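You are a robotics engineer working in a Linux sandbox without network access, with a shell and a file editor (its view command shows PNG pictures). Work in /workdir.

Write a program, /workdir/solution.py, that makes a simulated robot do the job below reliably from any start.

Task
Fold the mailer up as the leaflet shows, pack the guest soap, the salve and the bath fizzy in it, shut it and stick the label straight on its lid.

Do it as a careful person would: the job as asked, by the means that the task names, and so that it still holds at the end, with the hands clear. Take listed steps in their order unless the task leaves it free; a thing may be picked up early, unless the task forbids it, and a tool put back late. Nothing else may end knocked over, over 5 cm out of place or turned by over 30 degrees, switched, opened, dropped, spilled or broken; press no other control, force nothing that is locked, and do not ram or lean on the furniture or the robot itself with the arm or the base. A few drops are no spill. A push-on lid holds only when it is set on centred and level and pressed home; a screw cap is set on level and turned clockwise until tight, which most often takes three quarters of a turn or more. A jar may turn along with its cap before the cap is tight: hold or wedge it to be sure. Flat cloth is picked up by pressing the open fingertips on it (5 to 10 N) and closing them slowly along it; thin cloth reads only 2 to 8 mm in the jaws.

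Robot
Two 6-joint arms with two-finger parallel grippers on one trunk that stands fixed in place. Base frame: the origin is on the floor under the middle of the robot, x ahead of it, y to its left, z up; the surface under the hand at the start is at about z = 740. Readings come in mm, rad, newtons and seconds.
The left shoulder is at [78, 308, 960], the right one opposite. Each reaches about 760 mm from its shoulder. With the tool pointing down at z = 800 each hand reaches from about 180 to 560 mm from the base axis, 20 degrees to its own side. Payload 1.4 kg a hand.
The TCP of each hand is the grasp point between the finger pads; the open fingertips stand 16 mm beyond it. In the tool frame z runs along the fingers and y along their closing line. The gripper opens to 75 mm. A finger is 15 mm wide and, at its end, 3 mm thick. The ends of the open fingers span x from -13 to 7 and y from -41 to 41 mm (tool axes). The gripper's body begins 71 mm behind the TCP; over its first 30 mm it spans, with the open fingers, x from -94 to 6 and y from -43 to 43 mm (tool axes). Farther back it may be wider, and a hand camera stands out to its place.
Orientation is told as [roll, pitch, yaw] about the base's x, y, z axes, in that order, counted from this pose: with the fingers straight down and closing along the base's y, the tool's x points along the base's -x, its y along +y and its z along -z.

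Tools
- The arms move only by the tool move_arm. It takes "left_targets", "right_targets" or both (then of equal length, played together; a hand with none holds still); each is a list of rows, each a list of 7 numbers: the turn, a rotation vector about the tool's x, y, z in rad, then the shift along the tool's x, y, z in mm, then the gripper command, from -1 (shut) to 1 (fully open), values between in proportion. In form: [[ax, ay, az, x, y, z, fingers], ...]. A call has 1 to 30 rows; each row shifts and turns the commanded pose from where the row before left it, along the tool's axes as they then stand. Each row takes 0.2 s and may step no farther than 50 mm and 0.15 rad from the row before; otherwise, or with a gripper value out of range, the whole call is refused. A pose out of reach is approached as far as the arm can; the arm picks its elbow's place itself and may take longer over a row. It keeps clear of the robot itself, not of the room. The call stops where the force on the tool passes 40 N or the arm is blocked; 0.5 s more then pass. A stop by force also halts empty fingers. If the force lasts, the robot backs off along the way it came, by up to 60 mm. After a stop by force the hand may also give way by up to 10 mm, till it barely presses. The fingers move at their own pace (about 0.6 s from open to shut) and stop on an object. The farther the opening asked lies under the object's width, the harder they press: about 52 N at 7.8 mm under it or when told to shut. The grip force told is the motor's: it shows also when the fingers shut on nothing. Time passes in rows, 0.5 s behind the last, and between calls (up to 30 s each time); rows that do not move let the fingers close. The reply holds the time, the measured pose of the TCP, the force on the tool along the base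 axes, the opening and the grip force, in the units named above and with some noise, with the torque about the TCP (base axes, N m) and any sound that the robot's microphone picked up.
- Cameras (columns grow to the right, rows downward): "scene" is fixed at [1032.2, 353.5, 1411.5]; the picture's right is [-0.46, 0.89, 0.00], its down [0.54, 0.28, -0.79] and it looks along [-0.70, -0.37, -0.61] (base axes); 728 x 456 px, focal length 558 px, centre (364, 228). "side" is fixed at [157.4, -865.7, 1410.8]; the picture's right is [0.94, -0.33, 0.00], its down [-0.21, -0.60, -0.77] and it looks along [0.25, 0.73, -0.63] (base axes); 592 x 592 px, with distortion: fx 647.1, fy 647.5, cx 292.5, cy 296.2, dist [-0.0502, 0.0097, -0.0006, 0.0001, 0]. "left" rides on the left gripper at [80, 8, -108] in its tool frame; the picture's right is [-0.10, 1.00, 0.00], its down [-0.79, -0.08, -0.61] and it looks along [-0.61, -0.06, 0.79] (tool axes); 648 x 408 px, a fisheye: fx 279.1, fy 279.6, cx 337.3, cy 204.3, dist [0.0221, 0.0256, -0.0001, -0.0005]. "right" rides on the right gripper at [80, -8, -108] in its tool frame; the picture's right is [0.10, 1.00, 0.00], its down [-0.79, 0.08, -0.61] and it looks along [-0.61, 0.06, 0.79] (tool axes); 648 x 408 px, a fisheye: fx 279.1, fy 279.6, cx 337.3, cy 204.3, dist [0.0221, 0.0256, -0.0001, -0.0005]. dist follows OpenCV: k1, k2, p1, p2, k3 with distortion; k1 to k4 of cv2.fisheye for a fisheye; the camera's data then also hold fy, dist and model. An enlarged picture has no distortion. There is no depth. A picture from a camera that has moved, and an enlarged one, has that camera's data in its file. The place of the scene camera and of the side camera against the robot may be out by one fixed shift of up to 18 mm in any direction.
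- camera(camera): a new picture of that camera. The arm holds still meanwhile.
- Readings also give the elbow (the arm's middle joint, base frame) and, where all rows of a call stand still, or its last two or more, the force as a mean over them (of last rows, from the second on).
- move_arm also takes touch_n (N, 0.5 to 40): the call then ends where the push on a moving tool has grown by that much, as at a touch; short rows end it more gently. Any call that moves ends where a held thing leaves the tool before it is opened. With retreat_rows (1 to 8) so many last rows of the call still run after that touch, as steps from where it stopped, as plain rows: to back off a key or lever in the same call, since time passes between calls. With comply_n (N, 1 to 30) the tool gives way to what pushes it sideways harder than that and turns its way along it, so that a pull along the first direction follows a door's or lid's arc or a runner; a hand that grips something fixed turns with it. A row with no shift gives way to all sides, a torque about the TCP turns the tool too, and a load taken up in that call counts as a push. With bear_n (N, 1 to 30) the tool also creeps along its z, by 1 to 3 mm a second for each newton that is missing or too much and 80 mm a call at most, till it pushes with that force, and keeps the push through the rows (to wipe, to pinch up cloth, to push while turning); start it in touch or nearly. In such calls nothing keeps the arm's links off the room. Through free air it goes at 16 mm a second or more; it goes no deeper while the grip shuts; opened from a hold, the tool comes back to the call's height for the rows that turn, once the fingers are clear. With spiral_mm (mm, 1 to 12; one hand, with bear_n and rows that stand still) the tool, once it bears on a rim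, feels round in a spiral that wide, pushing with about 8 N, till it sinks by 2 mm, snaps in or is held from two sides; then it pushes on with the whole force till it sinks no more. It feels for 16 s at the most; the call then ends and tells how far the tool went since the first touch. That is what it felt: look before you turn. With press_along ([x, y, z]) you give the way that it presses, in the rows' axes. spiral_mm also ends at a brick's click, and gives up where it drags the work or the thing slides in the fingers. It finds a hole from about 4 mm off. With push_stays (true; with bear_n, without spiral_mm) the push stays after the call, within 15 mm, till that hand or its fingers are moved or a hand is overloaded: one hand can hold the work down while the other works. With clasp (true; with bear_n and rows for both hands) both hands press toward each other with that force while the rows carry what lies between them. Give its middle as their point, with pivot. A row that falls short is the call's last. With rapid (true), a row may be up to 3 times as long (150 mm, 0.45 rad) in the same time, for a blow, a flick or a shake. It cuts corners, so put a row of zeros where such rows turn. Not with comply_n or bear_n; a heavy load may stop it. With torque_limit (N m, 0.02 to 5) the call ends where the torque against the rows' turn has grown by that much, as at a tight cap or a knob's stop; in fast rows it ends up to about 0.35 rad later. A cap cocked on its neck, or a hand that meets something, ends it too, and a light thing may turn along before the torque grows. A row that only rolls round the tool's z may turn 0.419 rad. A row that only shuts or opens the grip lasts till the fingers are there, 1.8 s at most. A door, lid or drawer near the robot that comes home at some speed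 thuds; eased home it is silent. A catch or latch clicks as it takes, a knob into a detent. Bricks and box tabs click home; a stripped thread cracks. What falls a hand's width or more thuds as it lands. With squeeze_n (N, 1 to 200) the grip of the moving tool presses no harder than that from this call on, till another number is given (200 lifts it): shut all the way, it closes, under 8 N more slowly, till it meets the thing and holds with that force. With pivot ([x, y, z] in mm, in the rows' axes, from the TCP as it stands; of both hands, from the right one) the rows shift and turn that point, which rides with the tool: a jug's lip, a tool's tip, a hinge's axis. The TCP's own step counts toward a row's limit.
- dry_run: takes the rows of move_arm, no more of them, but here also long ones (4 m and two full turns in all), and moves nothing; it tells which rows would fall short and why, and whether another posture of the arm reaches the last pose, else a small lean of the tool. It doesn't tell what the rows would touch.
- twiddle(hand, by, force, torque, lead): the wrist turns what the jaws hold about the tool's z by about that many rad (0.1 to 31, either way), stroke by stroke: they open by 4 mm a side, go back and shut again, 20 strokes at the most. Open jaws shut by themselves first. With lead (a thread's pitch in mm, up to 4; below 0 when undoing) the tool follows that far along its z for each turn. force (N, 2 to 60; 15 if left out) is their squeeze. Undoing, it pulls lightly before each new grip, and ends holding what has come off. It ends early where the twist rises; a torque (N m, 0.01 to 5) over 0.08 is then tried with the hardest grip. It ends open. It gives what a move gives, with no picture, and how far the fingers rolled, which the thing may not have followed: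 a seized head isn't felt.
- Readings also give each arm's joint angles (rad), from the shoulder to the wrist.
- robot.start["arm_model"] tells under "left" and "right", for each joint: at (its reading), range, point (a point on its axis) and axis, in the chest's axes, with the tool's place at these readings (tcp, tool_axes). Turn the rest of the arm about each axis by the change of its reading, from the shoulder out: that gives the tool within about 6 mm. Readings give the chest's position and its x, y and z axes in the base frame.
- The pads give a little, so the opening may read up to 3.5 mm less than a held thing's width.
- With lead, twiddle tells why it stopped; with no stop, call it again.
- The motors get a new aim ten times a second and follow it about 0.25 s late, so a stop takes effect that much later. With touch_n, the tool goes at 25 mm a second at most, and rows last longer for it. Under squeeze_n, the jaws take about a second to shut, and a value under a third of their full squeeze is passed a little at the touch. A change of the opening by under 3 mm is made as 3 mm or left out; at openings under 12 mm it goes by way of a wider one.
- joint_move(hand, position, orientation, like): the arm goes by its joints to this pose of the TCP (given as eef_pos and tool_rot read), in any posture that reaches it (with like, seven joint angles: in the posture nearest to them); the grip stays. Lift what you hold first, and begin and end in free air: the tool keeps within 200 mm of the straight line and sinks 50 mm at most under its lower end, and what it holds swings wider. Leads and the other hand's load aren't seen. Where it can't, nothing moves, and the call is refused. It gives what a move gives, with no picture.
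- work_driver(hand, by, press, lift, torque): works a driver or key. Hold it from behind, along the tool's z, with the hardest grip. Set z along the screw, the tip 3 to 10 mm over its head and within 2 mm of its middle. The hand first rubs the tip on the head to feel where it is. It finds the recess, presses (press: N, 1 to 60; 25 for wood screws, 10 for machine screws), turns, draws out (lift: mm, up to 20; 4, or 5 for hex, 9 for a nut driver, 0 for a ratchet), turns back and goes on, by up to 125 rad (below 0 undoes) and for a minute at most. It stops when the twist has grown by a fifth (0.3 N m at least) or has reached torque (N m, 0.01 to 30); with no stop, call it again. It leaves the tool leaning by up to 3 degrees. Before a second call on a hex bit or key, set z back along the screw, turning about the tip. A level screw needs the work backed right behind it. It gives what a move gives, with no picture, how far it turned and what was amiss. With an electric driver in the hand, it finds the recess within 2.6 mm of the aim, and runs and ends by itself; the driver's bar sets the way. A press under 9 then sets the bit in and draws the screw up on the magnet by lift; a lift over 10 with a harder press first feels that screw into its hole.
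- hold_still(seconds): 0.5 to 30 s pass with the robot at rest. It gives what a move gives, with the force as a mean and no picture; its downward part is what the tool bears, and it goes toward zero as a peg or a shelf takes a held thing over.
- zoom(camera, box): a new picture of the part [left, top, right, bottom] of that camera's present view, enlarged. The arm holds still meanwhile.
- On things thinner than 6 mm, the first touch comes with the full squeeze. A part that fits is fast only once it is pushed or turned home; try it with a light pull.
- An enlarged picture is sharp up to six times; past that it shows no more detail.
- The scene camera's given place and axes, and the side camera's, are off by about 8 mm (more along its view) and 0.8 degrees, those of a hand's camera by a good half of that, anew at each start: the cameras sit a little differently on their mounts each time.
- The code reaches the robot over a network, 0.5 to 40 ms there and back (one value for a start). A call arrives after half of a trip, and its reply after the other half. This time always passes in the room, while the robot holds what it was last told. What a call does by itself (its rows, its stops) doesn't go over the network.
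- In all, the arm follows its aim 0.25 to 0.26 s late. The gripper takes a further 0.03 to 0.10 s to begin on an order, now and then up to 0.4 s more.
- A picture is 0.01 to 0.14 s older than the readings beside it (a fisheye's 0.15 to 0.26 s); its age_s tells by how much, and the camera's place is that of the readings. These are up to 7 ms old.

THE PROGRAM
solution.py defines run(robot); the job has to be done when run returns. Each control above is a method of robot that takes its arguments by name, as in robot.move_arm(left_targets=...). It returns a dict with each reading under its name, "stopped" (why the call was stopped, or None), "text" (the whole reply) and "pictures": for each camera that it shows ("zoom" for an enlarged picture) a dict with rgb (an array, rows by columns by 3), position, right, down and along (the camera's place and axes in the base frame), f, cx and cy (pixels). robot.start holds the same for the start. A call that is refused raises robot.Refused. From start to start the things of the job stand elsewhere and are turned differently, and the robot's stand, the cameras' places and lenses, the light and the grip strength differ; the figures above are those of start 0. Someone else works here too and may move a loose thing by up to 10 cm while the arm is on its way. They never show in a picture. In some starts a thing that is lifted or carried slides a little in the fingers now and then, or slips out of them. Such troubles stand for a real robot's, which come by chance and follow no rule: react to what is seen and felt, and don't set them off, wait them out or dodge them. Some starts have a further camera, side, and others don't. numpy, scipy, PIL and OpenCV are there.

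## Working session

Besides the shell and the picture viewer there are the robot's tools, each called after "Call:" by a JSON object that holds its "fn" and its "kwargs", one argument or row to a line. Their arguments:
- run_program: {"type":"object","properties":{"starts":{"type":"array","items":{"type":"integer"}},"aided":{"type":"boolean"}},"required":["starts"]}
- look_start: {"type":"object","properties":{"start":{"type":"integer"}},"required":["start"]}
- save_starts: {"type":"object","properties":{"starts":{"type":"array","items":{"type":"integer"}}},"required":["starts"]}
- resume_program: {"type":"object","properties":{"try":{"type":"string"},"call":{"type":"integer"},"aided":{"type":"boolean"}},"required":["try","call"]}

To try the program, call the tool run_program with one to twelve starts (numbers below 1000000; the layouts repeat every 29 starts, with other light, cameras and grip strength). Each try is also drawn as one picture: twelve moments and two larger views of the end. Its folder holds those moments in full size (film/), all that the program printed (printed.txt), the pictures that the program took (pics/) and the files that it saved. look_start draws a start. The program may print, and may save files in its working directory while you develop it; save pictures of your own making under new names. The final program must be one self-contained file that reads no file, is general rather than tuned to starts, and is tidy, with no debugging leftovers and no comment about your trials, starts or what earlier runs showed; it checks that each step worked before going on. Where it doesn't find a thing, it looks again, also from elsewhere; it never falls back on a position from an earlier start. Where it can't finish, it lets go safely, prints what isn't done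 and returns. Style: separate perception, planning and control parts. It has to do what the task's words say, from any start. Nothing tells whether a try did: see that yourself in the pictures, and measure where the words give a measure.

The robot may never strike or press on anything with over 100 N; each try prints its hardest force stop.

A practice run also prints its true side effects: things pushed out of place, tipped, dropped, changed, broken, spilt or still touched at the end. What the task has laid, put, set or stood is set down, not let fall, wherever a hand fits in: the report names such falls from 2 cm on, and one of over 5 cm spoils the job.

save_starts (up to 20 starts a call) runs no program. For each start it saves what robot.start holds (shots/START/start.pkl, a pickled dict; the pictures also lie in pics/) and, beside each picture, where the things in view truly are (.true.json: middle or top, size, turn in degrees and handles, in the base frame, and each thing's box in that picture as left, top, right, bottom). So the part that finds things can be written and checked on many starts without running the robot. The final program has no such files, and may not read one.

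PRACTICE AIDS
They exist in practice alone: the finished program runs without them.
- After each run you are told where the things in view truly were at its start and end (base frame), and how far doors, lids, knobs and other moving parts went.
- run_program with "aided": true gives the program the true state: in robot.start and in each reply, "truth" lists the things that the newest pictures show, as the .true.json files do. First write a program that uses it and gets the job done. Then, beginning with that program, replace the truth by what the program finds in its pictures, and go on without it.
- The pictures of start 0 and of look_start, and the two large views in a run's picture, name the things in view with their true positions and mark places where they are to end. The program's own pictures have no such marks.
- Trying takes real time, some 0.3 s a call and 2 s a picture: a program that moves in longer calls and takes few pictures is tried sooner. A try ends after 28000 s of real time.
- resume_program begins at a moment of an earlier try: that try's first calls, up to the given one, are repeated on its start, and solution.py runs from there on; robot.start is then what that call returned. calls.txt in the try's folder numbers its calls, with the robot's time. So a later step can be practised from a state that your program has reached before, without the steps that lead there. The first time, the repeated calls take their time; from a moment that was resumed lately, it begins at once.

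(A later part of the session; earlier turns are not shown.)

```bash
cd /workdir && cat > tmp/e.py <<'E'
from rep import *
rep('src/45_folds.py','(0, 44, 38, 50, -28), (2, 70','(0, 30, 38, 42, -28), (2, 70','steps[0].but((0, 8, 12), back=15), *steps','steps[0].but((0, 8, 8), back=15), *steps')
cut('src/32_things.py','    def share(self, rims):','\n\nDISC =','''    def share(self, rims):
        """How much of what the body covers has its colours; one picture at least has to show a third of it."""
        covered = list(self.covered(rims))
        shown = max(np.count_nonzero(values) / max(len(values), 100) for values in covered)
        values = np.concatenate(covered)
        return min(1, 3 * shown) * (values > 0).sum() / max(np.count_nonzero(values), 100)
''')
rep('src/60_job.py','''            self.go("right", press_lid(self.angles["lid"]))
''','''            stroke = press_lid(self.angles["lid"])
            self.approach("right", stroke[0])
            self.go("right", stroke)
''','''            if self.angles["lid"] > 75:
                break
        self.rest("right")''','''            if self.angles["lid"] > 75:
                break
        self.angles["lid"] = 90
        self.rest("right")''',
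'''        for _ in attempts("the lid is out of reach for the label", 5):''','''        for nudges in attempts("the lid is out of reach for the label", 6):''',
'''            if space > min(16, turned[hand] - 2):
                require(space > -12, "there is no room to handle the label")
                return holds
            self.do(hand, nudge())
            self.rest(hand)
            self.observe()
''','''            if space > min(14, turned[hand] - 2):
                break
            self.do(hand, nudge())
            self.rest(hand)
            self.observe(None, "lid")
        require(space > -12, "there is no room to handle the label")
        if nudges:
            self.press_lid_home()
        return holds
''')
E
PYTHONPATH=. python tmp/e.py; python build.py exp/all.py; cp tmp/solution_117.py solution.py; grep -n "def attempts" -A7 src/00_head.py
cat > tmp/d22.py <<'E'
from vw import *
for f in sorted(glob.glob('runs/11[3-9]_start*/ck_check_label.pkl')+glob.glob('runs/12*_start*/ck_check_label.pkl')):
    s=open(f[:-18]+'log.txt',errors='ignore').read(); n=s.count('face_label_hand R')
    if n:
        j=ck(f); m=min((j.room.margin('right',j.box@s.pose),why(j.room,'right',j.box@s.pose)) for s in press_lid(80)); print(f[5:17],n,place_of(j.box).round(),m[1],end=' | ')
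E
./py tmp/d22.py
```

```text
35:def attempts(trouble, count=3):
36-    """The tries for a step; it has failed unless the loop over them is left early."""
37-    yield from range(count)
38-    raise Failure(trouble)
39-
40-
41-def require(condition, trouble):
42-    if not condition:
113_start50/ 3 [413.   5. -78.] 59J4+ | 113_start53/ 1 [387.  -2. -86.] 69J4+ | 113_start54/ 1 [396.   0. -86.] 67J4+ | 116_start112 1 [393.   1. -87.] 68J4+ | 116_start79/ 2 [409.   1. -82.] 62J4+ | 116_start82/ 2 [396.   3. -85.] 66J4+ | 118_start162 2 [401. -16. -81.] 65J4+ | 118_start169 2 [397.   5. -85.] 66J4+ | 119_start189 2 [392. -36. -83.] 70J4+ | 119_start191 4 [408. -14. -79.] 62J4+ | 119_start198 2 [406.  14. -83.] 62J4+ | 120_start241 2 [407.   1. -81.] 62J4+ | 120_start244 1 [392.  -3. -85.] 68J4+ | 120_start245 2 [401.  -5. -82.] 65J4+ | 120_start253 3 [414.   3. -77.] 58J4+ | 120_start257 2 [399.  -3. -84.] 66J4+ | 121_start267 2 [401.  -5. -81.] 64J4+ | 121_start269 2 [395. -11. -80.] 66J4+ | 121_start272 3 [414.   9. -77.] 57J4+ | 121_start278 2 [408. -27. -83.] 66J4+ | 121_start286 1 [400.  -1. -85.] 66J4+ | 
```

```bash
cd /workdir
grep -c "nudges" src/60_job.py; python build.py exp/f4.py && python -c "import ast;ast.parse(open('solution.py').read())"
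```

```text
2
```

Call:
{"fn": "run_program", "kwargs": {
  "starts": [213,315,264,318,336,319,320,321,323,324,326,328],
  "aided": true
}}

```text
start 213: the program ran to its end; ended at 947 s after 624 calls; force stops 0; side effects: none; picture: runs/122_start213/film.png
truly, at the start (base frame, mm): mailer middle [268.0, -75.0, 741.0], turned -61.0 degrees; guest soap middle [346.0, 281.0, 757.0], turned 123.0 degrees; mailer inside top [271.0, -73.0, 743.0], turned -61.0 degrees; salve middle [423.0, 288.0, 756.0], turned 115.0 degrees; bath fizzy middle [430.0, 369.0, 756.0], turned -60.0 degrees; label middle [373.0, -353.0, 815.0], turned -110.0 degrees; gift order tray middle [393.0, 309.0, 747.0], turned 120.0 degrees; mailer left lid wing middle [365.0, 102.0, 741.0], turned to 0.0 degrees (shut 90.0, open 0.0); mailer left back ear middle [284.0, 70.0, 741.0], turned to 0.0 degrees (shut 90.0, open 0.0); mailer front wall middle [193.0, -116.0, 741.0], turned to 0.0 degrees (shut 90.0, open 0.0); mailer back wall middle [343.0, -34.0, 741.0], turned to -0.0 degrees (shut 90.0, open 0.0); mailer left outer wall middle [206.0, 36.0, 741.0], turned to -0.0 degrees (shut 90.0, open 0.0); mailer right outer wall middle [329.0, -187.0, 741.0], turned to -0.0 degrees (shut 90.0, open 0.0); mailer left front ear middle [136.0, -11.0, 741.0], turned to -0.0 degrees (shut 90.0, open 0.0); mailer right front ear middle [252.0, -221.0, 741.0], turned to -0.0 degrees (shut 90.0, open 0.0); mailer left inner wall middle [175.0, 93.0, 741.0], turned to 0.0 degrees (shut 90.0, open 0.0)
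truly, at the end (base frame, mm): mailer middle [380.0, -9.0, 741.0], turned -89.0 degrees; label middle [378.0, -30.0, 799.0], turned -88.0 degrees; label feeder middle [409.0, -366.0, 777.0], turned -110.0 degrees; gift order tray middle [393.0, 309.0, 747.0], turned 120.0 degrees; mailer right wall top middle [382.0, -104.0, 800.0], turned to 81.4 degrees (shut 90.0, open 0.0); mailer right front ear middle [350.0, -105.0, 770.0], turned to 89.5 degrees (shut 90.0, open 0.0); mailer left wall top middle [378.0, 86.0, 800.0], turned to 80.0 degrees (shut 90.0, open 0.0); mailer right outer wall middle [382.0, -108.0, 771.0], turned to 89.6 degrees (shut 90.0, open 0.0); mailer right inner wall middle [382.0, -100.0, 772.0], turned to 97.8 degrees (shut 90.0, open 0.0); mailer right lid wing middle [382.0, -96.0, 776.0], turned to 90.4 degrees (shut 90.0, open 0.0); mailer left front ear middle [346.0, 85.0, 770.0], turned to 89.5 degrees (shut 90.0, open 0.0); mailer left outer wall middle [378.0, 89.0, 771.0], turned to 89.6 degrees (shut 90.0, open 0.0); mailer left inner wall middle [378.0, 82.0, 772.0], turned to 99.2 degrees (shut 90.0, open 0.0); mailer left lid wing middle [379.0, 78.0, 776.0], turned to 89.6 degrees (shut 90.0, open 0.0); mailer lid middle [380.0, -9.0, 797.0], turned to 91.1 degrees (shut 90.0, open 0.0); mailer front wall middle [323.0, -10.0, 770.0], turned to 89.2 degrees (shut 90.0, open 0.0)
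truly, parts that move: mailer left lid wing turns from 90 (shut) to 0 (open) degrees: 0 at the start, 0 to 166.8 on the way, 89.6 at the end; mailer left back ear turns from 90 (shut) to 0 (open) degrees: 0 at the start, 0 to 125.2 on the way, 89.5 at the end; mailer front wall turns from 90 (shut) to 0 (open) degrees: 0 at the start, 0 to 96.3 on the way, 89.2 at the end; mailer back wall turns from 90 (shut) to 0 (open) degrees: -0 at the start, -0 to 91.3 on the way, 91.3 at the end; mailer left outer wall turns from 90 (shut) to 0 (open) degrees: -0 at the start, -4.7 to 90.4 on the way, 89.6 at the end; mailer right outer wall turns from 90 (shut) to 0 (open) degrees: -0 at the start, -5.3 to 90.4 on the way, 89.6 at the end; mailer left front ear turns from 90 (shut) to 0 (open) degrees: -0 at the start, -0 to 145.5 on the way, 89.5 at the end; mailer right front ear turns from 90 (shut) to 0 (open) degrees: -0 at the start, -0 to 153.4 on the way, 89.5 at the end

start 315: the program ran to its end; ended at 1022 s after 663 calls; force stops 0; side effects: none; picture: runs/122_start315/film.png
truly, at the start (base frame, mm): mailer middle [202.0, -131.0, 741.0], turned -95.0 degrees; guest soap middle [456.0, 316.0, 757.0], turned -14.0 degrees; mailer inside top [206.0, -132.0, 743.0], turned -95.0 degrees; salve middle [404.0, 258.0, 756.0], turned -22.0 degrees; bath fizzy middle [453.0, 194.0, 756.0], turned 163.0 degrees; label middle [303.0, -533.0, 815.0], turned -111.0 degrees; mailer lid middle [371.0, -147.0, 741.0], turned to -0.0 degrees (shut 90.0, open 0.0); mailer right lid wing middle [362.0, -255.0, 741.0], turned to 0.0 degrees (shut 90.0, open 0.0); mailer back wall middle [287.0, -139.0, 741.0], turned to -0.0 degrees (shut 90.0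, open 0.0); mailer right back ear middle [275.0, -259.0, 741.0], turned to 0.0 degrees (shut 90.0, open 0.0); mailer tuck flap middle [451.0, -155.0, 741.0], turned to -0.0 degrees (shut 90.0, open 0.0); mailer left inner wall middle [220.0, 59.0, 741.0], turned to 0.0 degrees (shut 90.0, open 0.0); mailer left wall top middle [217.0, 28.0, 741.0], turned to 0.0 degrees (shut 90.0, open 0.0); mailer left back ear middle [297.0, -20.0, 741.0], turned to 0.0 degrees (shut 90.0, open 0.0); mailer left lid wing middle [382.0, -40.0, 741.0], turned to 0.0 degrees (shut 90.0, open 0.0); mailer left outer wall middle [214.0, -4.0, 741.0], turned to -0.0 degrees (shut 90.0, open 0.0)
truly, at the end (base frame, mm): mailer middle [392.0, 7.0, 741.0], turned -91.0 degrees; label middle [392.0, -14.0, 799.0], turned -91.0 degrees; gift order tray middle [440.0, 268.0, 747.0], turned -16.0 degrees; mailer left wall top middle [393.0, 102.0, 800.0], turned to 80.6 degrees (shut 90.0, open 0.0); mailer right wall top middle [391.0, -88.0, 800.0], turned to 80.8 degrees (shut 90.0, open 0.0); body lotion bottle middle [334.0, 561.0, 842.0], turned -2.0 degrees; body lotion bottle middle [217.0, 564.0, 842.0], turned 1.0 degrees; mailer right front ear middle [359.0, -88.0, 770.0], turned to 89.5 degrees (shut 90.0, open 0.0); body wash bottle middle [335.0, 572.0, 1155.0], turned 0.0 degrees; mailer left outer wall middle [393.0, 106.0, 771.0], turned to 89.6 degrees (shut 90.0, open 0.0); body wash bottle middle [218.0, 568.0, 1155.0], turned -3.0 degrees; mailer right outer wall middle [391.0, -91.0, 771.0], turned to 89.6 degrees (shut 90.0, open 0.0); mailer left inner wall middle [393.0, 99.0, 772.0], turned to 98.6 degrees (shut 90.0, open 0.0); mailer left lid wing middle [393.0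, 94.0, 776.0], turned to 89.1 degrees (shut 90.0, open 0.0); mailer right inner wall middle [391.0, -84.0, 772.0], turned to 98.4 degrees (shut 90.0, open 0.0); mailer right lid wing middle [391.0, -80.0, 776.0], turned to 90.5 degrees (shut 90.0, open 0.0)
truly, parts that move: mailer lid turns from 90 (shut) to 0 (open) degrees: -0 at the start, -1.6 to 91.1 on the way, 91.1 at the end; mailer right lid wing turns from 90 (shut) to 0 (open) degrees: 0 at the start, -12.1 to 161 on the way, 90.5 at the end; mailer back wall turns from 90 (shut) to 0 (open) degrees: -0 at the start, -0 to 91.3 on the way, 91.3 at the end; mailer right back ear turns from 90 (shut) to 0 (open) degrees: 0 at the start, 0 to 141.9 on the way, 89.5 at the end; mailer tuck flap turns from 90 (shut) to 0 (open) degrees: -0 at the start, -0.3 to 144.9 on the way, 88.5 at the end; mailer left inner wall turns from 90 (shut) to 0 (open) degrees: 0 at the start, -0.9 to 109.6 on the way, 98.6 at the end; mailer left wall top turns from 90 (shut) to 0 (open) degrees: 0 at the start, -1.5 to 99.2 on the way, 80.6 at the end; mailer left back ear turns from 90 (shut) to 0 (open) degrees: 0 at the start, -0.8 to 124.9 on the way, 89.5 at the end

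start 264: the program ran to its end; ended at 952 s after 642 calls; force stops 0; side effects: none; picture: runs/122_start264/film.png
truly, at the start (base frame, mm): mailer middle [417.0, -44.0, 741.0], turned -102.0 degrees; guest soap middle [525.0, 282.0, 757.0], turned 115.0 degrees; mailer inside top [420.0, -45.0, 743.0], turned -102.0 degrees; salve middle [602.0, 278.0, 756.0], turned 107.0 degrees; bath fizzy middle [620.0, 357.0, 756.0], turned -68.0 degrees; label middle [502.0, -438.0, 815.0], turned -72.0 degrees; body wash bottle middle [249.0, 668.0, 1155.0], turned 3.0 degrees; body lotion bottle middle [249.0, 666.0, 842.0], turned 0.0 degrees; body wash bottle middle [368.0, 668.0, 1155.0], turned -3.0 degrees; body wash bottle middle [191.0, 713.0, 1155.0], turned 1.0 degrees; body lotion bottle middle [132.0, 661.0, 842.0], turned 1.0 degrees; body wash bottle middle [308.0, 713.0, 1155.0], turned -1.0 degrees; body lotion bottle middle [367.0, 664.0, 842.0], turned 1.0 degrees; body lotion bottle middle [309.0, 706.0, 842.0], turned 7.0 degrees; body wash bottle middle [426.0, 713.0, 1155.0], turned 7.0 degrees; body wash bottle middle [484.0, 672.0, 1155.0], turned 0.0 degrees
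truly, at the end (base frame, mm): mailer middle [380.0, -11.0, 741.0], turned -90.0 degrees; label middle [380.0, -34.0, 799.0], turned -91.0 degrees; mailer right wall top middle [380.0, -106.0, 800.0], turned to 80.9 degrees (shut 90.0, open 0.0); mailer right front ear middle [348.0, -106.0, 770.0], turned to 89.5 degrees (shut 90.0, open 0.0); mailer right outer wall middle [380.0, -109.0, 771.0], turned to 89.6 degrees (shut 90.0, open 0.0); mailer left wall top middle [380.0, 84.0, 800.0], turned to 81.7 degrees (shut 90.0, open 0.0); mailer right inner wall middle [380.0, -102.0, 772.0], turned to 98.3 degrees (shut 90.0, open 0.0); mailer right lid wing middle [380.0, -98.0, 776.0], turned to 90.7 degrees (shut 90.0, open 0.0); mailer left front ear middle [348.0, 84.0, 770.0], turned to 89.5 degrees (shut 90.0, open 0.0); mailer left outer wall middle [380.0, 88.0, 771.0], turned to 89.6 degrees (shut 90.0, open 0.0); mailer left inner wall middle [380.0, 81.0, 772.0], turned to 97.5 degrees (shut 90.0, open 0.0); mailer left lid wing middle [381.0, 77.0, 776.0], turned to 89.0 degrees (shut 90.0, open 0.0); label feeder middle [538.0, -426.0, 777.0], turned -72.0 degrees; mailer lid middle [381.0, -11.0, 797.0], turned to 91.1 degrees (shut 90.0, open 0.0); mailer front wall middle [323.0, -11.0, 770.0], turned to 89.1 degrees (shut 90.0, open 0.0); mailer tuck flap middle [326.0, -11.0, 769.0], turned to 88.5 degrees (shut 90.0, open 0.0)
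truly, parts that move: mailer right inner wall turns from 90 (shut) to 0 (open) degrees: 0 at the start, -1.2 to 109.4 on the way, 98.3 at the end; mailer right wall top turns from 90 (shut) to 0 (open) degrees: 0 at the start, -1.8 to 97.3 on the way, 80.9 at the end; mailer right front ear turns from 90 (shut) to 0 (open) degrees: -0 at the start, -0 to 154.1 on the way, 89.5 at the end; mailer right outer wall turns from 90 (shut) to 0 (open) degrees: -0 at the start, -5.7 to 90.4 on the way, 89.6 at the end; mailer right back ear turns from 90 (shut) to 0 (open) degrees: 0 at the start, 0 to 135.7 on the way, 89.5 at the end; mailer left front ear turns from 90 (shut) to 0 (open) degrees: -0 at the start, -0 to 145.3 on the way, 89.5 at the end; mailer left inner wall turns from 90 (shut) to 0 (open) degrees: 0 at the start, -1.3 to 111.2 on the way, 97.5 at the end; mailer left wall top turns from 90 (shut) to 0 (open) degrees: 0 at the start, -1.9 to 98.7 on the way, 81.7 at the end

start 318: the program ran to its end; ended at 882 s after 592 calls; force stops 0; side effects: none; picture: runs/122_start318/film.png
truly, at the start (base frame, mm): mailer middle [275.0, -7.0, 741.0], turned -92.0 degrees; guest soap middle [546.0, 341.0, 757.0], turned -68.0 degrees; mailer inside top [279.0, -7.0, 743.0], turned -92.0 degrees; salve middle [469.0, 350.0, 756.0], turned -76.0 degrees; bath fizzy middle [446.0, 272.0, 756.0], turned 109.0 degrees; label middle [444.0, -452.0, 815.0], turned -93.0 degrees; mailer back wall middle [361.0, -11.0, 741.0], turned to -0.0 degrees (shut 90.0, open 0.0); mailer front wall middle [190.0, -4.0, 741.0], turned to 0.0 degrees (shut 90.0, open 0.0); mailer right outer wall middle [270.0, -135.0, 741.0], turned to -0.0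 degrees (shut 90.0, open 0.0); mailer left inner wall middle [283.0, 184.0, 741.0], turned to 0.0 degrees (shut 90.0, open 0.0); mailer right back ear middle [354.0, -131.0, 741.0], turned to 0.0 degrees (shut 90.0, open 0.0); mailer right front ear middle [186.0, -123.0, 741.0], turned to -0.0 degrees (shut 90.0, open 0.0); mailer right wall top middle [268.0, -167.0, 741.0], turned to 0.0 degrees (shut 90.0, open 0.0); mailer left wall top middle [282.0, 152.0, 741.0], turned to 0.0 degrees (shut 90.0, open 0.0); gift order tray middle [494.0, 323.0, 747.0], turned -71.0 degrees; mailer left outer wall middle [281.0, 120.0, 741.0], turned to -0.0 degrees (shut 90.0, open 0.0)
truly, at the end (base frame, mm): mailer middle [380.0, -9.0, 741.0], turned -92.0 degrees; label middle [378.0, -32.0, 799.0], turned -92.0 degrees; mailer right wall top middle [377.0, -104.0, 800.0], turned to 80.8 degrees (shut 90.0, open 0.0); mailer right front ear middle [345.0, -103.0, 770.0], turned to 89.5 degrees (shut 90.0, open 0.0); mailer left wall top middle [383.0, 86.0, 800.0], turned to 80.5 degrees (shut 90.0, open 0.0); mailer right outer wall middle [377.0, -108.0, 771.0], turned to 89.6 degrees (shut 90.0, open 0.0); mailer right inner wall middle [377.0, -100.0, 772.0], turned to 98.4 degrees (shut 90.0, open 0.0); mailer right lid wing middle [378.0, -96.0, 776.0], turned to 90.3 degrees (shut 90.0, open 0.0); gift order tray middle [494.0, 323.0, 747.0], turned -71.0 degrees; mailer left front ear middle [351.0, 87.0, 770.0], turned to 89.5 degrees (shut 90.0, open 0.0); label feeder middle [482.0, -454.0, 777.0], turned -93.0 degrees; mailer left outer wall middle [383.0, 89.0, 771.0], turned to 89.6 degrees (shut 90.0, open 0.0); mailer left inner wall middle [383.0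, 82.0, 772.0], turned to 98.7 degrees (shut 90.0, open 0.0); mailer left lid wing middle [383.0, 78.0, 776.0], turned to 89.0 degrees (shut 90.0, open 0.0); body lotion bottle middle [267.0, 614.0, 842.0], turned 1.0 degrees; body wash bottle middle [268.0, 618.0, 1155.0], turned -3.0 degrees
truly, parts that move: mailer back wall turns from 90 (shut) to 0 (open) degrees: -0 at the start, -0 to 91.3 on the way, 91.3 at the end; mailer front wall turns from 90 (shut) to 0 (open) degrees: 0 at the start, 0 to 95.8 on the way, 89.1 at the end; mailer right outer wall turns from 90 (shut) to 0 (open) degrees: -0 at the start, -5.1 to 90.4 on the way, 89.6 at the end; mailer left inner wall turns from 90 (shut) to 0 (open) degrees: 0 at the start, -1 to 110.6 on the way, 98.7 at the end; mailer right back ear turns from 90 (shut) to 0 (open) degrees: 0 at the start, -0.4 to 132.9 on the way, 89.5 at the end; mailer right front ear turns from 90 (shut) to 0 (open) degrees: -0 at the start, -0 to 155.9 on the way, 89.5 at the end; mailer right wall top turns from 90 (shut) to 0 (open) degrees: 0 at the start, -1.6 to 95.3 on the way, 80.8 at the end; mailer left wall top turns from 90 (shut) to 0 (open) degrees: 0 at the start, -1.5 to 99.3 on the way, 80.5 at the end

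start 336: the program ran to its end; ended at 1023 s after 692 calls; force stops 0; side effects: none; picture: runs/122_start336/film.png
truly, at the start (base frame, mm): mailer middle [214.0, -201.0, 741.0], turned -112.0 degrees; guest soap middle [220.0, 176.0, 757.0], turned 135.0 degrees; mailer inside top [217.0, -203.0, 743.0], turned -112.0 degrees; salve middle [294.0, 199.0, 756.0], turned 127.0 degrees; bath fizzy middle [284.0, 279.0, 756.0], turned -48.0 degrees; label middle [432.0, -520.0, 815.0], turned -56.0 degrees; mailer left inner wall middle [285.0, -24.0, 741.0], turned to 0.0 degrees (shut 90.0, open 0.0); gift order tray middle [261.0, 213.0, 747.0], turned 132.0 degrees; mailer left wall top middle [273.0, -53.0, 741.0], turned to 0.0 degrees (shut 90.0, open 0.0); mailer left outer wall middle [261.0, -83.0, 741.0], turned to -0.0 degrees (shut 90.0, open 0.0); mailer back wall middle [293.0, -233.0, 741.0], turned to -0.0 degrees (shut 90.0, open 0.0); mailer left front ear middle [180.0, -59.0, 741.0], turned to -0.0 degrees (shut 90.0, open 0.0); mailer lid middle [371.0, -265.0, 741.0], turned to -0.0 degrees (shut 90.0, open 0.0); mailer left back ear middle [337.0, -122.0, 741.0], turned to 0.0 degrees (shut 90.0, open 0.0); mailer right back ear middle [247.0, -344.0, 741.0], turned to 0.0 degrees (shut 90.0, open 0.0); mailer right lid wing middle [331.0, -366.0, 741.0], turned to 0.0 degrees (shut 90.0, open 0.0)
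truly, at the end (base frame, mm): mailer middle [416.0, -23.0, 741.0], turned -79.0 degrees; mailer inside top [420.0, -22.0, 743.0], turned -79.0 degrees; label middle [420.0, -43.0, 799.0], turned -79.0 degrees; gift order tray middle [261.0, 213.0, 747.0], turned 133.0 degrees; mailer right wall top middle [434.0, -116.0, 800.0], turned to 81.8 degrees (shut 90.0, open 0.0); body lotion bottle middle [334.0, 561.0, 842.0], turned -2.0 degrees; body lotion bottle middle [217.0, 564.0, 842.0], turned 1.0 degrees; mailer right outer wall middle [435.0, -120.0, 771.0], turned to 89.6 degrees (shut 90.0, open 0.0); mailer right inner wall middle [434.0, -113.0, 772.0], turned to 97.4 degrees (shut 90.0, open 0.0); mailer right lid wing middle [433.0, -108.0, 776.0], turned to 89.9 degrees (shut 90.0, open 0.0); mailer left wall top middle [398.0, 70.0, 800.0], turned to 80.4 degrees (shut 90.0, open 0.0); label feeder middle [463.0, -499.0, 777.0], turned -56.0 degrees; mailer left outer wall middle [397.0, 74.0, 771.0], turned to 89.6 degrees (shut 90.0, open 0.0); mailer right back ear middle [465.0, -110.0, 769.0], turned to 89.5 degrees (shut 90.0, open 0.0); mailer left inner wall middle [398.0, 67.0, 772.0], turned to 98.8 degrees (shut 90.0, open 0.0); mailer left lid wing middle [400.0, 63.0, 776.0], turned to 89.9 degrees (shut 90.0, open 0.0)
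truly, parts that move: mailer left inner wall turns from 90 (shut) to 0 (open) degrees: 0 at the start, -1.3 to 110.5 on the way, 98.8 at the end; mailer left wall top turns from 90 (shut) to 0 (open) degrees: 0 at the start, -1.8 to 98.9 on the way, 80.4 at the end; mailer left outer wall turns from 90 (shut) to 0 (open) degrees: -0 at the start, -5.8 to 90.4 on the way, 89.6 at the end; mailer back wall turns from 90 (shut) to 0 (open) degrees: -0 at the start, -0 to 91.3 on the way, 91 at the end; mailer left front ear turns from 90 (shut) to 0 (open) degrees: -0 at the start, -0 to 144 on the way, 89.5 at the end; mailer lid turns from 90 (shut) to 0 (open) degrees: -0 at the start, -1.3 to 91.5 on the way, 91.4 at the end; mailer left back ear turns from 90 (shut) to 0 (open) degrees: 0 at the start, 0 to 130.5 on the way, 89.5 at the end; mailer right back ear turns from 90 (shut) to 0 (open) degrees: 0 at the start, 0 to 135.6 on the way, 89.5 at the end

start 319: the program ran to its end; ended at 1005 s after 672 calls; force stops 0; side effects: none; picture: runs/122_start319/film.png
truly, at the start (base frame, mm): mailer middle [312.0, -195.0, 741.0], turned -70.0 degrees; guest soap middle [507.0, 251.0, 757.0], turned 5.0 degrees; mailer inside top [316.0, -193.0, 743.0], turned -70.0 degrees; salve middle [477.0, 180.0, 756.0], turned -3.0 degrees; bath fizzy middle [545.0, 135.0, 756.0], turned -178.0 degrees; label middle [348.0, -520.0, 815.0], turned -123.0 degrees; body wash bottle middle [268.0, 568.0, 1155.0], turned -3.0 degrees; mailer back wall middle [393.0, -166.0, 741.0], turned to -0.0 degrees (shut 90.0, open 0.0); body wash bottle middle [385.0, 572.0, 1155.0], turned 0.0 degrees; body lotion bottle middle [267.0, 564.0, 842.0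], turned 1.0 degrees; mailer front wall middle [232.0, -223.0, 741.0], turned to 0.0 degrees (shut 90.0, open 0.0); mailer right outer wall middle [355.0, -315.0, 741.0], turned to -0.0 degrees (shut 90.0, open 0.0); body wash bottle middle [326.0, 613.0, 1155.0], turned 7.0 degrees; mailer right back ear middle [432.0, -279.0, 741.0], turned to 0.0 degrees (shut 90.0, open 0.0); body lotion bottle middle [384.0, 561.0, 842.0], turned -2.0 degrees; mailer right front ear middle [273.0, -336.0, 741.0], turned to -0.0 degrees (shut 90.0, open 0.0)
truly, at the end (base frame, mm): mailer middle [384.0, -34.0, 741.0], turned -91.0 degrees; label middle [380.0, -56.0, 799.0], turned -91.0 degrees; mailer right wall top middle [382.0, -129.0, 800.0], turned to 88.8 degrees (shut 90.0, open 0.0); mailer right outer wall middle [382.0, -132.0, 771.0], turned to 89.5 degrees (shut 90.0, open 0.0); mailer right lid wing middle [383.0, -120.0, 776.0], turned to 91.1 degrees (shut 90.0, open 0.0); mailer right inner wall middle [382.0, -125.0, 771.0], turned to 90.5 degrees (shut 90.0, open 0.0); body lotion bottle middle [267.0, 564.0, 842.0], turned 1.0 degrees; body lotion bottle middle [384.0, 561.0, 842.0], turned -2.0 degrees; body wash bottle middle [268.0, 568.0, 1155.0], turned -3.0 degrees; mailer left wall top middle [385.0, 62.0, 800.0], turned to 80.2 degrees (shut 90.0, open 0.0); body wash bottle middle [385.0, 572.0, 1155.0], turned 0.0 degrees; label feeder middle [380.0, -540.0, 777.0], turned -123.0 degrees; mailer left front ear middle [353.0, 62.0, 770.0], turned to 89.5 degrees (shut 90.0, open 0.0); mailer left outer wall middle [385.0, 65.0, 771.0], turned to 89.6 degrees (shut 90.0, open 0.0); body lotion bottle middle [149.0, 566.0, 842.0], turned 0.0 degrees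; gift order tray middle [510.0, 196.0, 747.0], turned 2.0 degrees
truly, parts that move: mailer back wall turns from 90 (shut) to 0 (open) degrees: -0 at the start, -0 to 91.3 on the way, 91.3 at the end; mailer front wall turns from 90 (shut) to 0 (open) degrees: 0 at the start, 0 to 96 on the way, 89.1 at the end; mailer right outer wall turns from 90 (shut) to 0 (open) degrees: -0 at the start, -6.8 to 90.4 on the way, 89.5 at the end; mailer right back ear turns from 90 (shut) to 0 (open) degrees: 0 at the start, 0 to 136.8 on the way, 89.5 at the end; mailer right front ear turns from 90 (shut) to 0 (open) degrees: -0 at the start, -0 to 156.4 on the way, 89.5 at the end; mailer right wall top turns from 90 (shut) to 0 (open) degrees: 0 at the start, -1.8 to 99.4 on the way, 88.8 at the end; mailer right inner wall turns from 90 (shut) to 0 (open) degrees: 0 at the start, -1.2 to 108.2 on the way, 90.5 at the end; mailer left wall top turns from 90 (shut) to 0 (open) degrees: 0 at the start, -1.6 to 99.2 on the way, 80.2 at the end

start 320: the program ran to its end; ended at 1062 s after 694 calls; force stops 0; side effects: none; picture: runs/122_start320/film.png
truly, at the start (base frame, mm): mailer middle [418.0, -62.0, 741.0], turned -76.0 degrees; guest soap middle [462.0, 316.0, 757.0], turned 133.0 degrees; mailer inside top [422.0, -61.0, 743.0], turned -76.0 degrees; salve middle [537.0, 336.0, 756.0], turned 125.0 degrees; bath fizzy middle [530.0, 417.0, 756.0], turned -50.0 degrees; label middle [507.0, -433.0, 815.0], turned -101.0 degrees; mailer front wall middle [335.0, -82.0, 741.0], turned to 0.0 degrees (shut 90.0, open 0.0); body wash bottle middle [249.0, 668.0, 1155.0], turned 3.0 degrees; mailer right front ear middle [365.0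, -198.0, 741.0], turned to -0.0 degrees (shut 90.0, open 0.0); body wash bottle middle [133.0, 669.0, 1155.0], turned 0.0 degrees; mailer left front ear middle [308.0, 35.0, 741.0], turned to -0.0 degrees (shut 90.0, open 0.0); body wash bottle middle [368.0, 668.0, 1155.0], turned -3.0 degrees; body lotion bottle middle [249.0, 666.0, 842.0], turned 0.0 degrees; body wash bottle middle [191.0, 713.0, 1155.0], turned 1.0 degrees; mailer right outer wall middle [448.0, -186.0, 741.0], turned to -0.0 degrees (shut 90.0, open 0.0); body wash bottle middle [308.0, 713.0, 1155.0], turned -1.0 degrees
truly, at the end (base frame, mm): mailer middle [378.0, 5.0, 741.0], turned -93.0 degrees; label middle [378.0, -18.0, 799.0], turned -93.0 degrees; mailer left wall top middle [384.0, 100.0, 800.0], turned to 80.4 degrees (shut 90.0, open 0.0); mailer right wall top middle [373.0, -90.0, 800.0], turned to 81.4 degrees (shut 90.0, open 0.0); mailer left outer wall middle [384.0, 103.0, 771.0], turned to 89.6 degrees (shut 90.0, open 0.0); mailer left inner wall middle [383.0, 96.0, 772.0], turned to 98.8 degrees (shut 90.0, open 0.0); mailer left lid wing middle [383.0, 92.0, 776.0], turned to 90.0 degrees (shut 90.0, open 0.0); mailer right outer wall middle [373.0, -93.0, 771.0], turned to 89.6 degrees (shut 90.0, open 0.0); mailer right inner wall middle [373.0, -86.0, 772.0], turned to 97.8 degrees (shut 90.0, open 0.0); mailer right lid wing middle [374.0, -82.0, 776.0], turned to 90.4 degrees (shut 90.0, open 0.0); gift order tray middle [505.0, 352.0, 747.0], turned 130.0 degrees; mailer right back ear middle [404.0, -92.0, 769.0], turned to 89.5 degrees (shut 90.0, open 0.0); label feeder middle [544.0, -441.0, 777.0], turned -101.0 degrees; mailer lid middle [379.0, 5.0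, 797.0], turned to 91.1 degrees (shut 90.0, open 0.0); mailer front wall middle [322.0, 8.0, 770.0], turned to 89.2 degrees (shut 90.0, open 0.0); mailer tuck flap middle [325.0, 8.0, 769.0], turned to 88.5 degrees (shut 90.0, open 0.0)
truly, parts that move: mailer front wall turns from 90 (shut) to 0 (open) degrees: 0 at the start, 0 to 98.7 on the way, 89.2 at the end; mailer right front ear turns from 90 (shut) to 0 (open) degrees: -0 at the start, -0 to 156.8 on the way, 89.5 at the end; mailer left front ear turns from 90 (shut) to 0 (open) degrees: -0 at the start, -0 to 145.3 on the way, 89.5 at the end; mailer right outer wall turns from 90 (shut) to 0 (open) degrees: -0 at the start, -4.5 to 90.4 on the way, 89.6 at the end; mailer right inner wall turns from 90 (shut) to 0 (open) degrees: 0 at the start, -0.9 to 110 on the way, 97.8 at the end; mailer right wall top turns from 90 (shut) to 0 (open) degrees: 0 at the start, -1.4 to 99.3 on the way, 81.4 at the end; mailer left inner wall turns from 90 (shut) to 0 (open) degrees: 0 at the start, -1.3 to 106.8 on the way, 98.8 at the end; mailer left wall top turns from 90 (shut) to 0 (open) degrees: 0 at the start, -1.9 to 99.2 on the way, 80.4 at the end

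start 321: the program ran to its end; ended at 1115 s after 723 calls; force stops 0; side effects: none; picture: runs/122_start321/film.png
truly, at the start (base frame, mm): mailer middle [387.0, -167.0, 741.0], turned -59.0 degrees; guest soap middle [347.0, 208.0, 757.0], turned 61.0 degrees; mailer inside top [390.0, -165.0, 743.0], turned -59.0 degrees; salve middle [388.0, 142.0, 756.0], turned 53.0 degrees; bath fizzy middle [463.0, 173.0, 756.0], turned -122.0 degrees; label middle [478.0, -509.0, 815.0], turned -128.0 degrees; mailer left inner wall middle [287.0, -3.0, 741.0], turned to 0.0 degrees (shut 90.0, open 0.0); mailer front wall middle [314.0, -211.0, 741.0], turned to 0.0 degrees (shut 90.0, open 0.0); mailer right front ear middle [377.0, -313.0, 741.0], turned to -0.0 degrees (shut 90.0, open 0.0); mailer left wall top middle [303.0, -30.0, 741.0], turned to 0.0 degrees (shut 90.0, open 0.0); mailer right outer wall middle [453.0, -276.0, 741.0], turned to -0.0 degrees (shut 90.0, open 0.0); mailer right wall top middle [470.0, -303.0, 741.0], turned to 0.0 degrees (shut 90.0, open 0.0); mailer left outer wall middle [320.0, -58.0, 741.0], turned to -0.0 degrees (shut 90.0, open 0.0); mailer back wall middle [460.0, -122.0, 741.0], turned to -0.0 degrees (shut 90.0, open 0.0); mailer left back ear middle [396.0, -21.0, 741.0], turned to 0.0 degrees (shut 90.0, open 0.0); mailer right inner wall middle [486.0, -330.0, 741.0], turned to 0.0 degrees (shut 90.0, open 0.0)
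truly, at the end (base frame, mm): mailer middle [381.0, -75.0, 741.0], turned -87.0 degrees; label middle [381.0, -98.0, 799.0], turned -87.0 degrees; mailer right wall top middle [386.0, -170.0, 800.0], turned to 81.6 degrees (shut 90.0, open 0.0); body lotion bottle middle [317.0, 514.0, 842.0], turned 1.0 degrees; mailer right outer wall middle [386.0, -173.0, 771.0], turned to 89.6 degrees (shut 90.0, open 0.0); mailer right lid wing middle [386.0, -162.0, 776.0], turned to 89.0 degrees (shut 90.0, open 0.0); body wash bottle middle [318.0, 518.0, 1155.0], turned -3.0 degrees; mailer right inner wall middle [386.0, -166.0, 772.0], turned to 97.6 degrees (shut 90.0, open 0.0); body lotion bottle middle [199.0, 516.0, 842.0], turned 0.0 degrees; body wash bottle middle [199.0, 517.0, 1155.0], turned 3.0 degrees; mailer right back ear middle [417.0, -168.0, 769.0], turned to 89.5 degrees (shut 90.0, open 0.0); gift order tray middle [393.0, 178.0, 747.0], turned 58.0 degrees; body lotion bottle middle [434.0, 511.0, 842.0], turned -2.0 degrees; body lotion bottle middle [260.0, 556.0, 842.0], turned 7.0 degrees; body wash bottle middle [259.0, 563.0, 1155.0], turned -1.0 degrees; body wash bottle middle [435.0, 522.0, 1155.0], turned 0.0 degrees
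truly, parts that move: mailer left inner wall turns from 90 (shut) to 0 (open) degrees: 0 at the start, -1.1 to 110.3 on the way, 98.4 at the end; mailer front wall turns from 90 (shut) to 0 (open) degrees: 0 at the start, 0 to 89.5 on the way, 89.1 at the end; mailer right front ear turns from 90 (shut) to 0 (open) degrees: -0 at the start, -0 to 162.5 on the way, 89.5 at the end; mailer left wall top turns from 90 (shut) to 0 (open) degrees: 0 at the start, -1.7 to 99.2 on the way, 80.8 at the end; mailer right outer wall turns from 90 (shut) to 0 (open) degrees: -0 at the start, -5.4 to 90.4 on the way, 89.6 at the end; mailer right wall top turns from 90 (shut) to 0 (open) degrees: 0 at the start, -1.5 to 98.6 on the way, 81.6 at the end; mailer left outer wall turns from 90 (shut) to 0 (open) degrees: -0 at the start, -5.5 to 90.4 on the way, 89.6 at the end; mailer back wall turns from 90 (shut) to 0 (open) degrees: -0 at the start, -0 to 91.3 on the way, 91.3 at the end

start 323: the program ran to its end; ended at 1037 s after 667 calls; force stops 0; side effects: none; picture: runs/122_start323/film.png
truly, at the start (base frame, mm): mailer middle [323.0, -90.0, 741.0], turned -118.0 degrees; guest soap middle [416.0, 209.0, 757.0], turned 154.0 degrees; mailer inside top [326.0, -92.0, 743.0], turned -118.0 degrees; salve middle [478.0, 255.0, 756.0], turned 146.0 degrees; bath fizzy middle [443.0, 328.0, 756.0], turned -29.0 degrees; label middle [447.0, -443.0, 815.0], turned -106.0 degrees; mailer back wall middle [398.0, -130.0, 741.0], turned to -0.0 degrees (shut 90.0, open 0.0); mailer right outer wall middle [262.0, -202.0, 741.0], turned to -0.0 degrees (shut 90.0, open 0.0); mailer front wall middle [248.0, -50.0, 741.0], turned to 0.0 degrees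 (shut 90.0, open 0.0); mailer right back ear middle [340.0, -235.0, 741.0], turned to 0.0 degrees (shut 90.0, open 0.0); mailer right front ear middle [192.0, -156.0, 741.0], turned to -0.0 degrees (shut 90.0, open 0.0); mailer right wall top middle [247.0, -231.0, 741.0], turned to 0.0 degrees (shut 90.0, open 0.0); mailer right inner wall middle [232.0, -259.0, 741.0], turned to 0.0 degrees (shut 90.0, open 0.0); mailer left outer wall middle [383.0, 22.0, 741.0], turned to -0.0 degrees (shut 90.0, open 0.0); mailer lid middle [472.0, -170.0, 741.0], turned to -0.0 degrees (shut 90.0, open 0.0); mailer left back ear middle [453.0, -24.0, 741.0], turned to 0.0 degrees (shut 90.0, open 0.0)
truly, at the end (base frame, mm): mailer middle [382.0, 13.0, 741.0], turned -94.0 degrees; label middle [383.0, -8.0, 799.0], turned -95.0 degrees; gift order tray middle [442.0, 257.0, 747.0], turned 151.0 degrees; mailer left wall top middle [389.0, 108.0, 800.0], turned to 80.8 degrees (shut 90.0, open 0.0); mailer left front ear middle [358.0, 110.0, 770.0], turned to 89.5 degrees (shut 90.0, open 0.0); mailer left outer wall middle [390.0, 111.0, 771.0], turned to 89.6 degrees (shut 90.0, open 0.0); mailer left inner wall middle [389.0, 104.0, 772.0], turned to 98.4 degrees (shut 90.0, open 0.0); mailer right wall top middle [375.0, -82.0, 800.0], turned to 79.9 degrees (shut 90.0, open 0.0); mailer left lid wing middle [389.0, 99.0, 776.0], turned to 91.3 degrees (shut 90.0, open 0.0); body lotion bottle middle [317.0, 564.0, 842.0], turned 1.0 degrees; label feeder middle [483.0, -454.0, 777.0], turned -106.0 degrees; mailer right outer wall middle [375.0, -85.0, 771.0], turned to 89.6 degrees (shut 90.0, open 0.0); body lotion bottle middle [199.0, 566.0, 842.0], turned 0.0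 degrees; mailer right inner wall middle [375.0, -78.0, 772.0], turned to 99.3 degrees (shut 90.0, open 0.0); mailer right lid wing middle [376.0, -73.0, 776.0], turned to 91.7 degrees (shut 90.0, open 0.0); body lotion bottle middle [434.0, 561.0, 842.0], turned -2.0 degrees
truly, parts that move: mailer back wall turns from 90 (shut) to 0 (open) degrees: -0 at the start, -0 to 91.3 on the way, 91.3 at the end; mailer right outer wall turns from 90 (shut) to 0 (open) degrees: -0 at the start, -3.9 to 90.4 on the way, 89.6 at the end; mailer front wall turns from 90 (shut) to 0 (open) degrees: 0 at the start, 0 to 96.1 on the way, 89.1 at the end; mailer right back ear turns from 90 (shut) to 0 (open) degrees: 0 at the start, 0 to 136.9 on the way, 89.5 at the end; mailer right front ear turns from 90 (shut) to 0 (open) degrees: -0 at the start, -0 to 158.7 on the way, 89.5 at the end; mailer right wall top turns from 90 (shut) to 0 (open) degrees: 0 at the start, -1.3 to 91.3 on the way, 79.9 at the end; mailer right inner wall turns from 90 (shut) to 0 (open) degrees: 0 at the start, -0.8 to 108.6 on the way, 99.3 at the end; mailer left outer wall turns from 90 (shut) to 0 (open) degrees: -0 at the start, -6.4 to 90.4 on the way, 89.6 at the end

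start 324: the program ran to its end; ended at 965 s after 626 calls; force stops 0; side effects: none; picture: runs/122_start324/film.png
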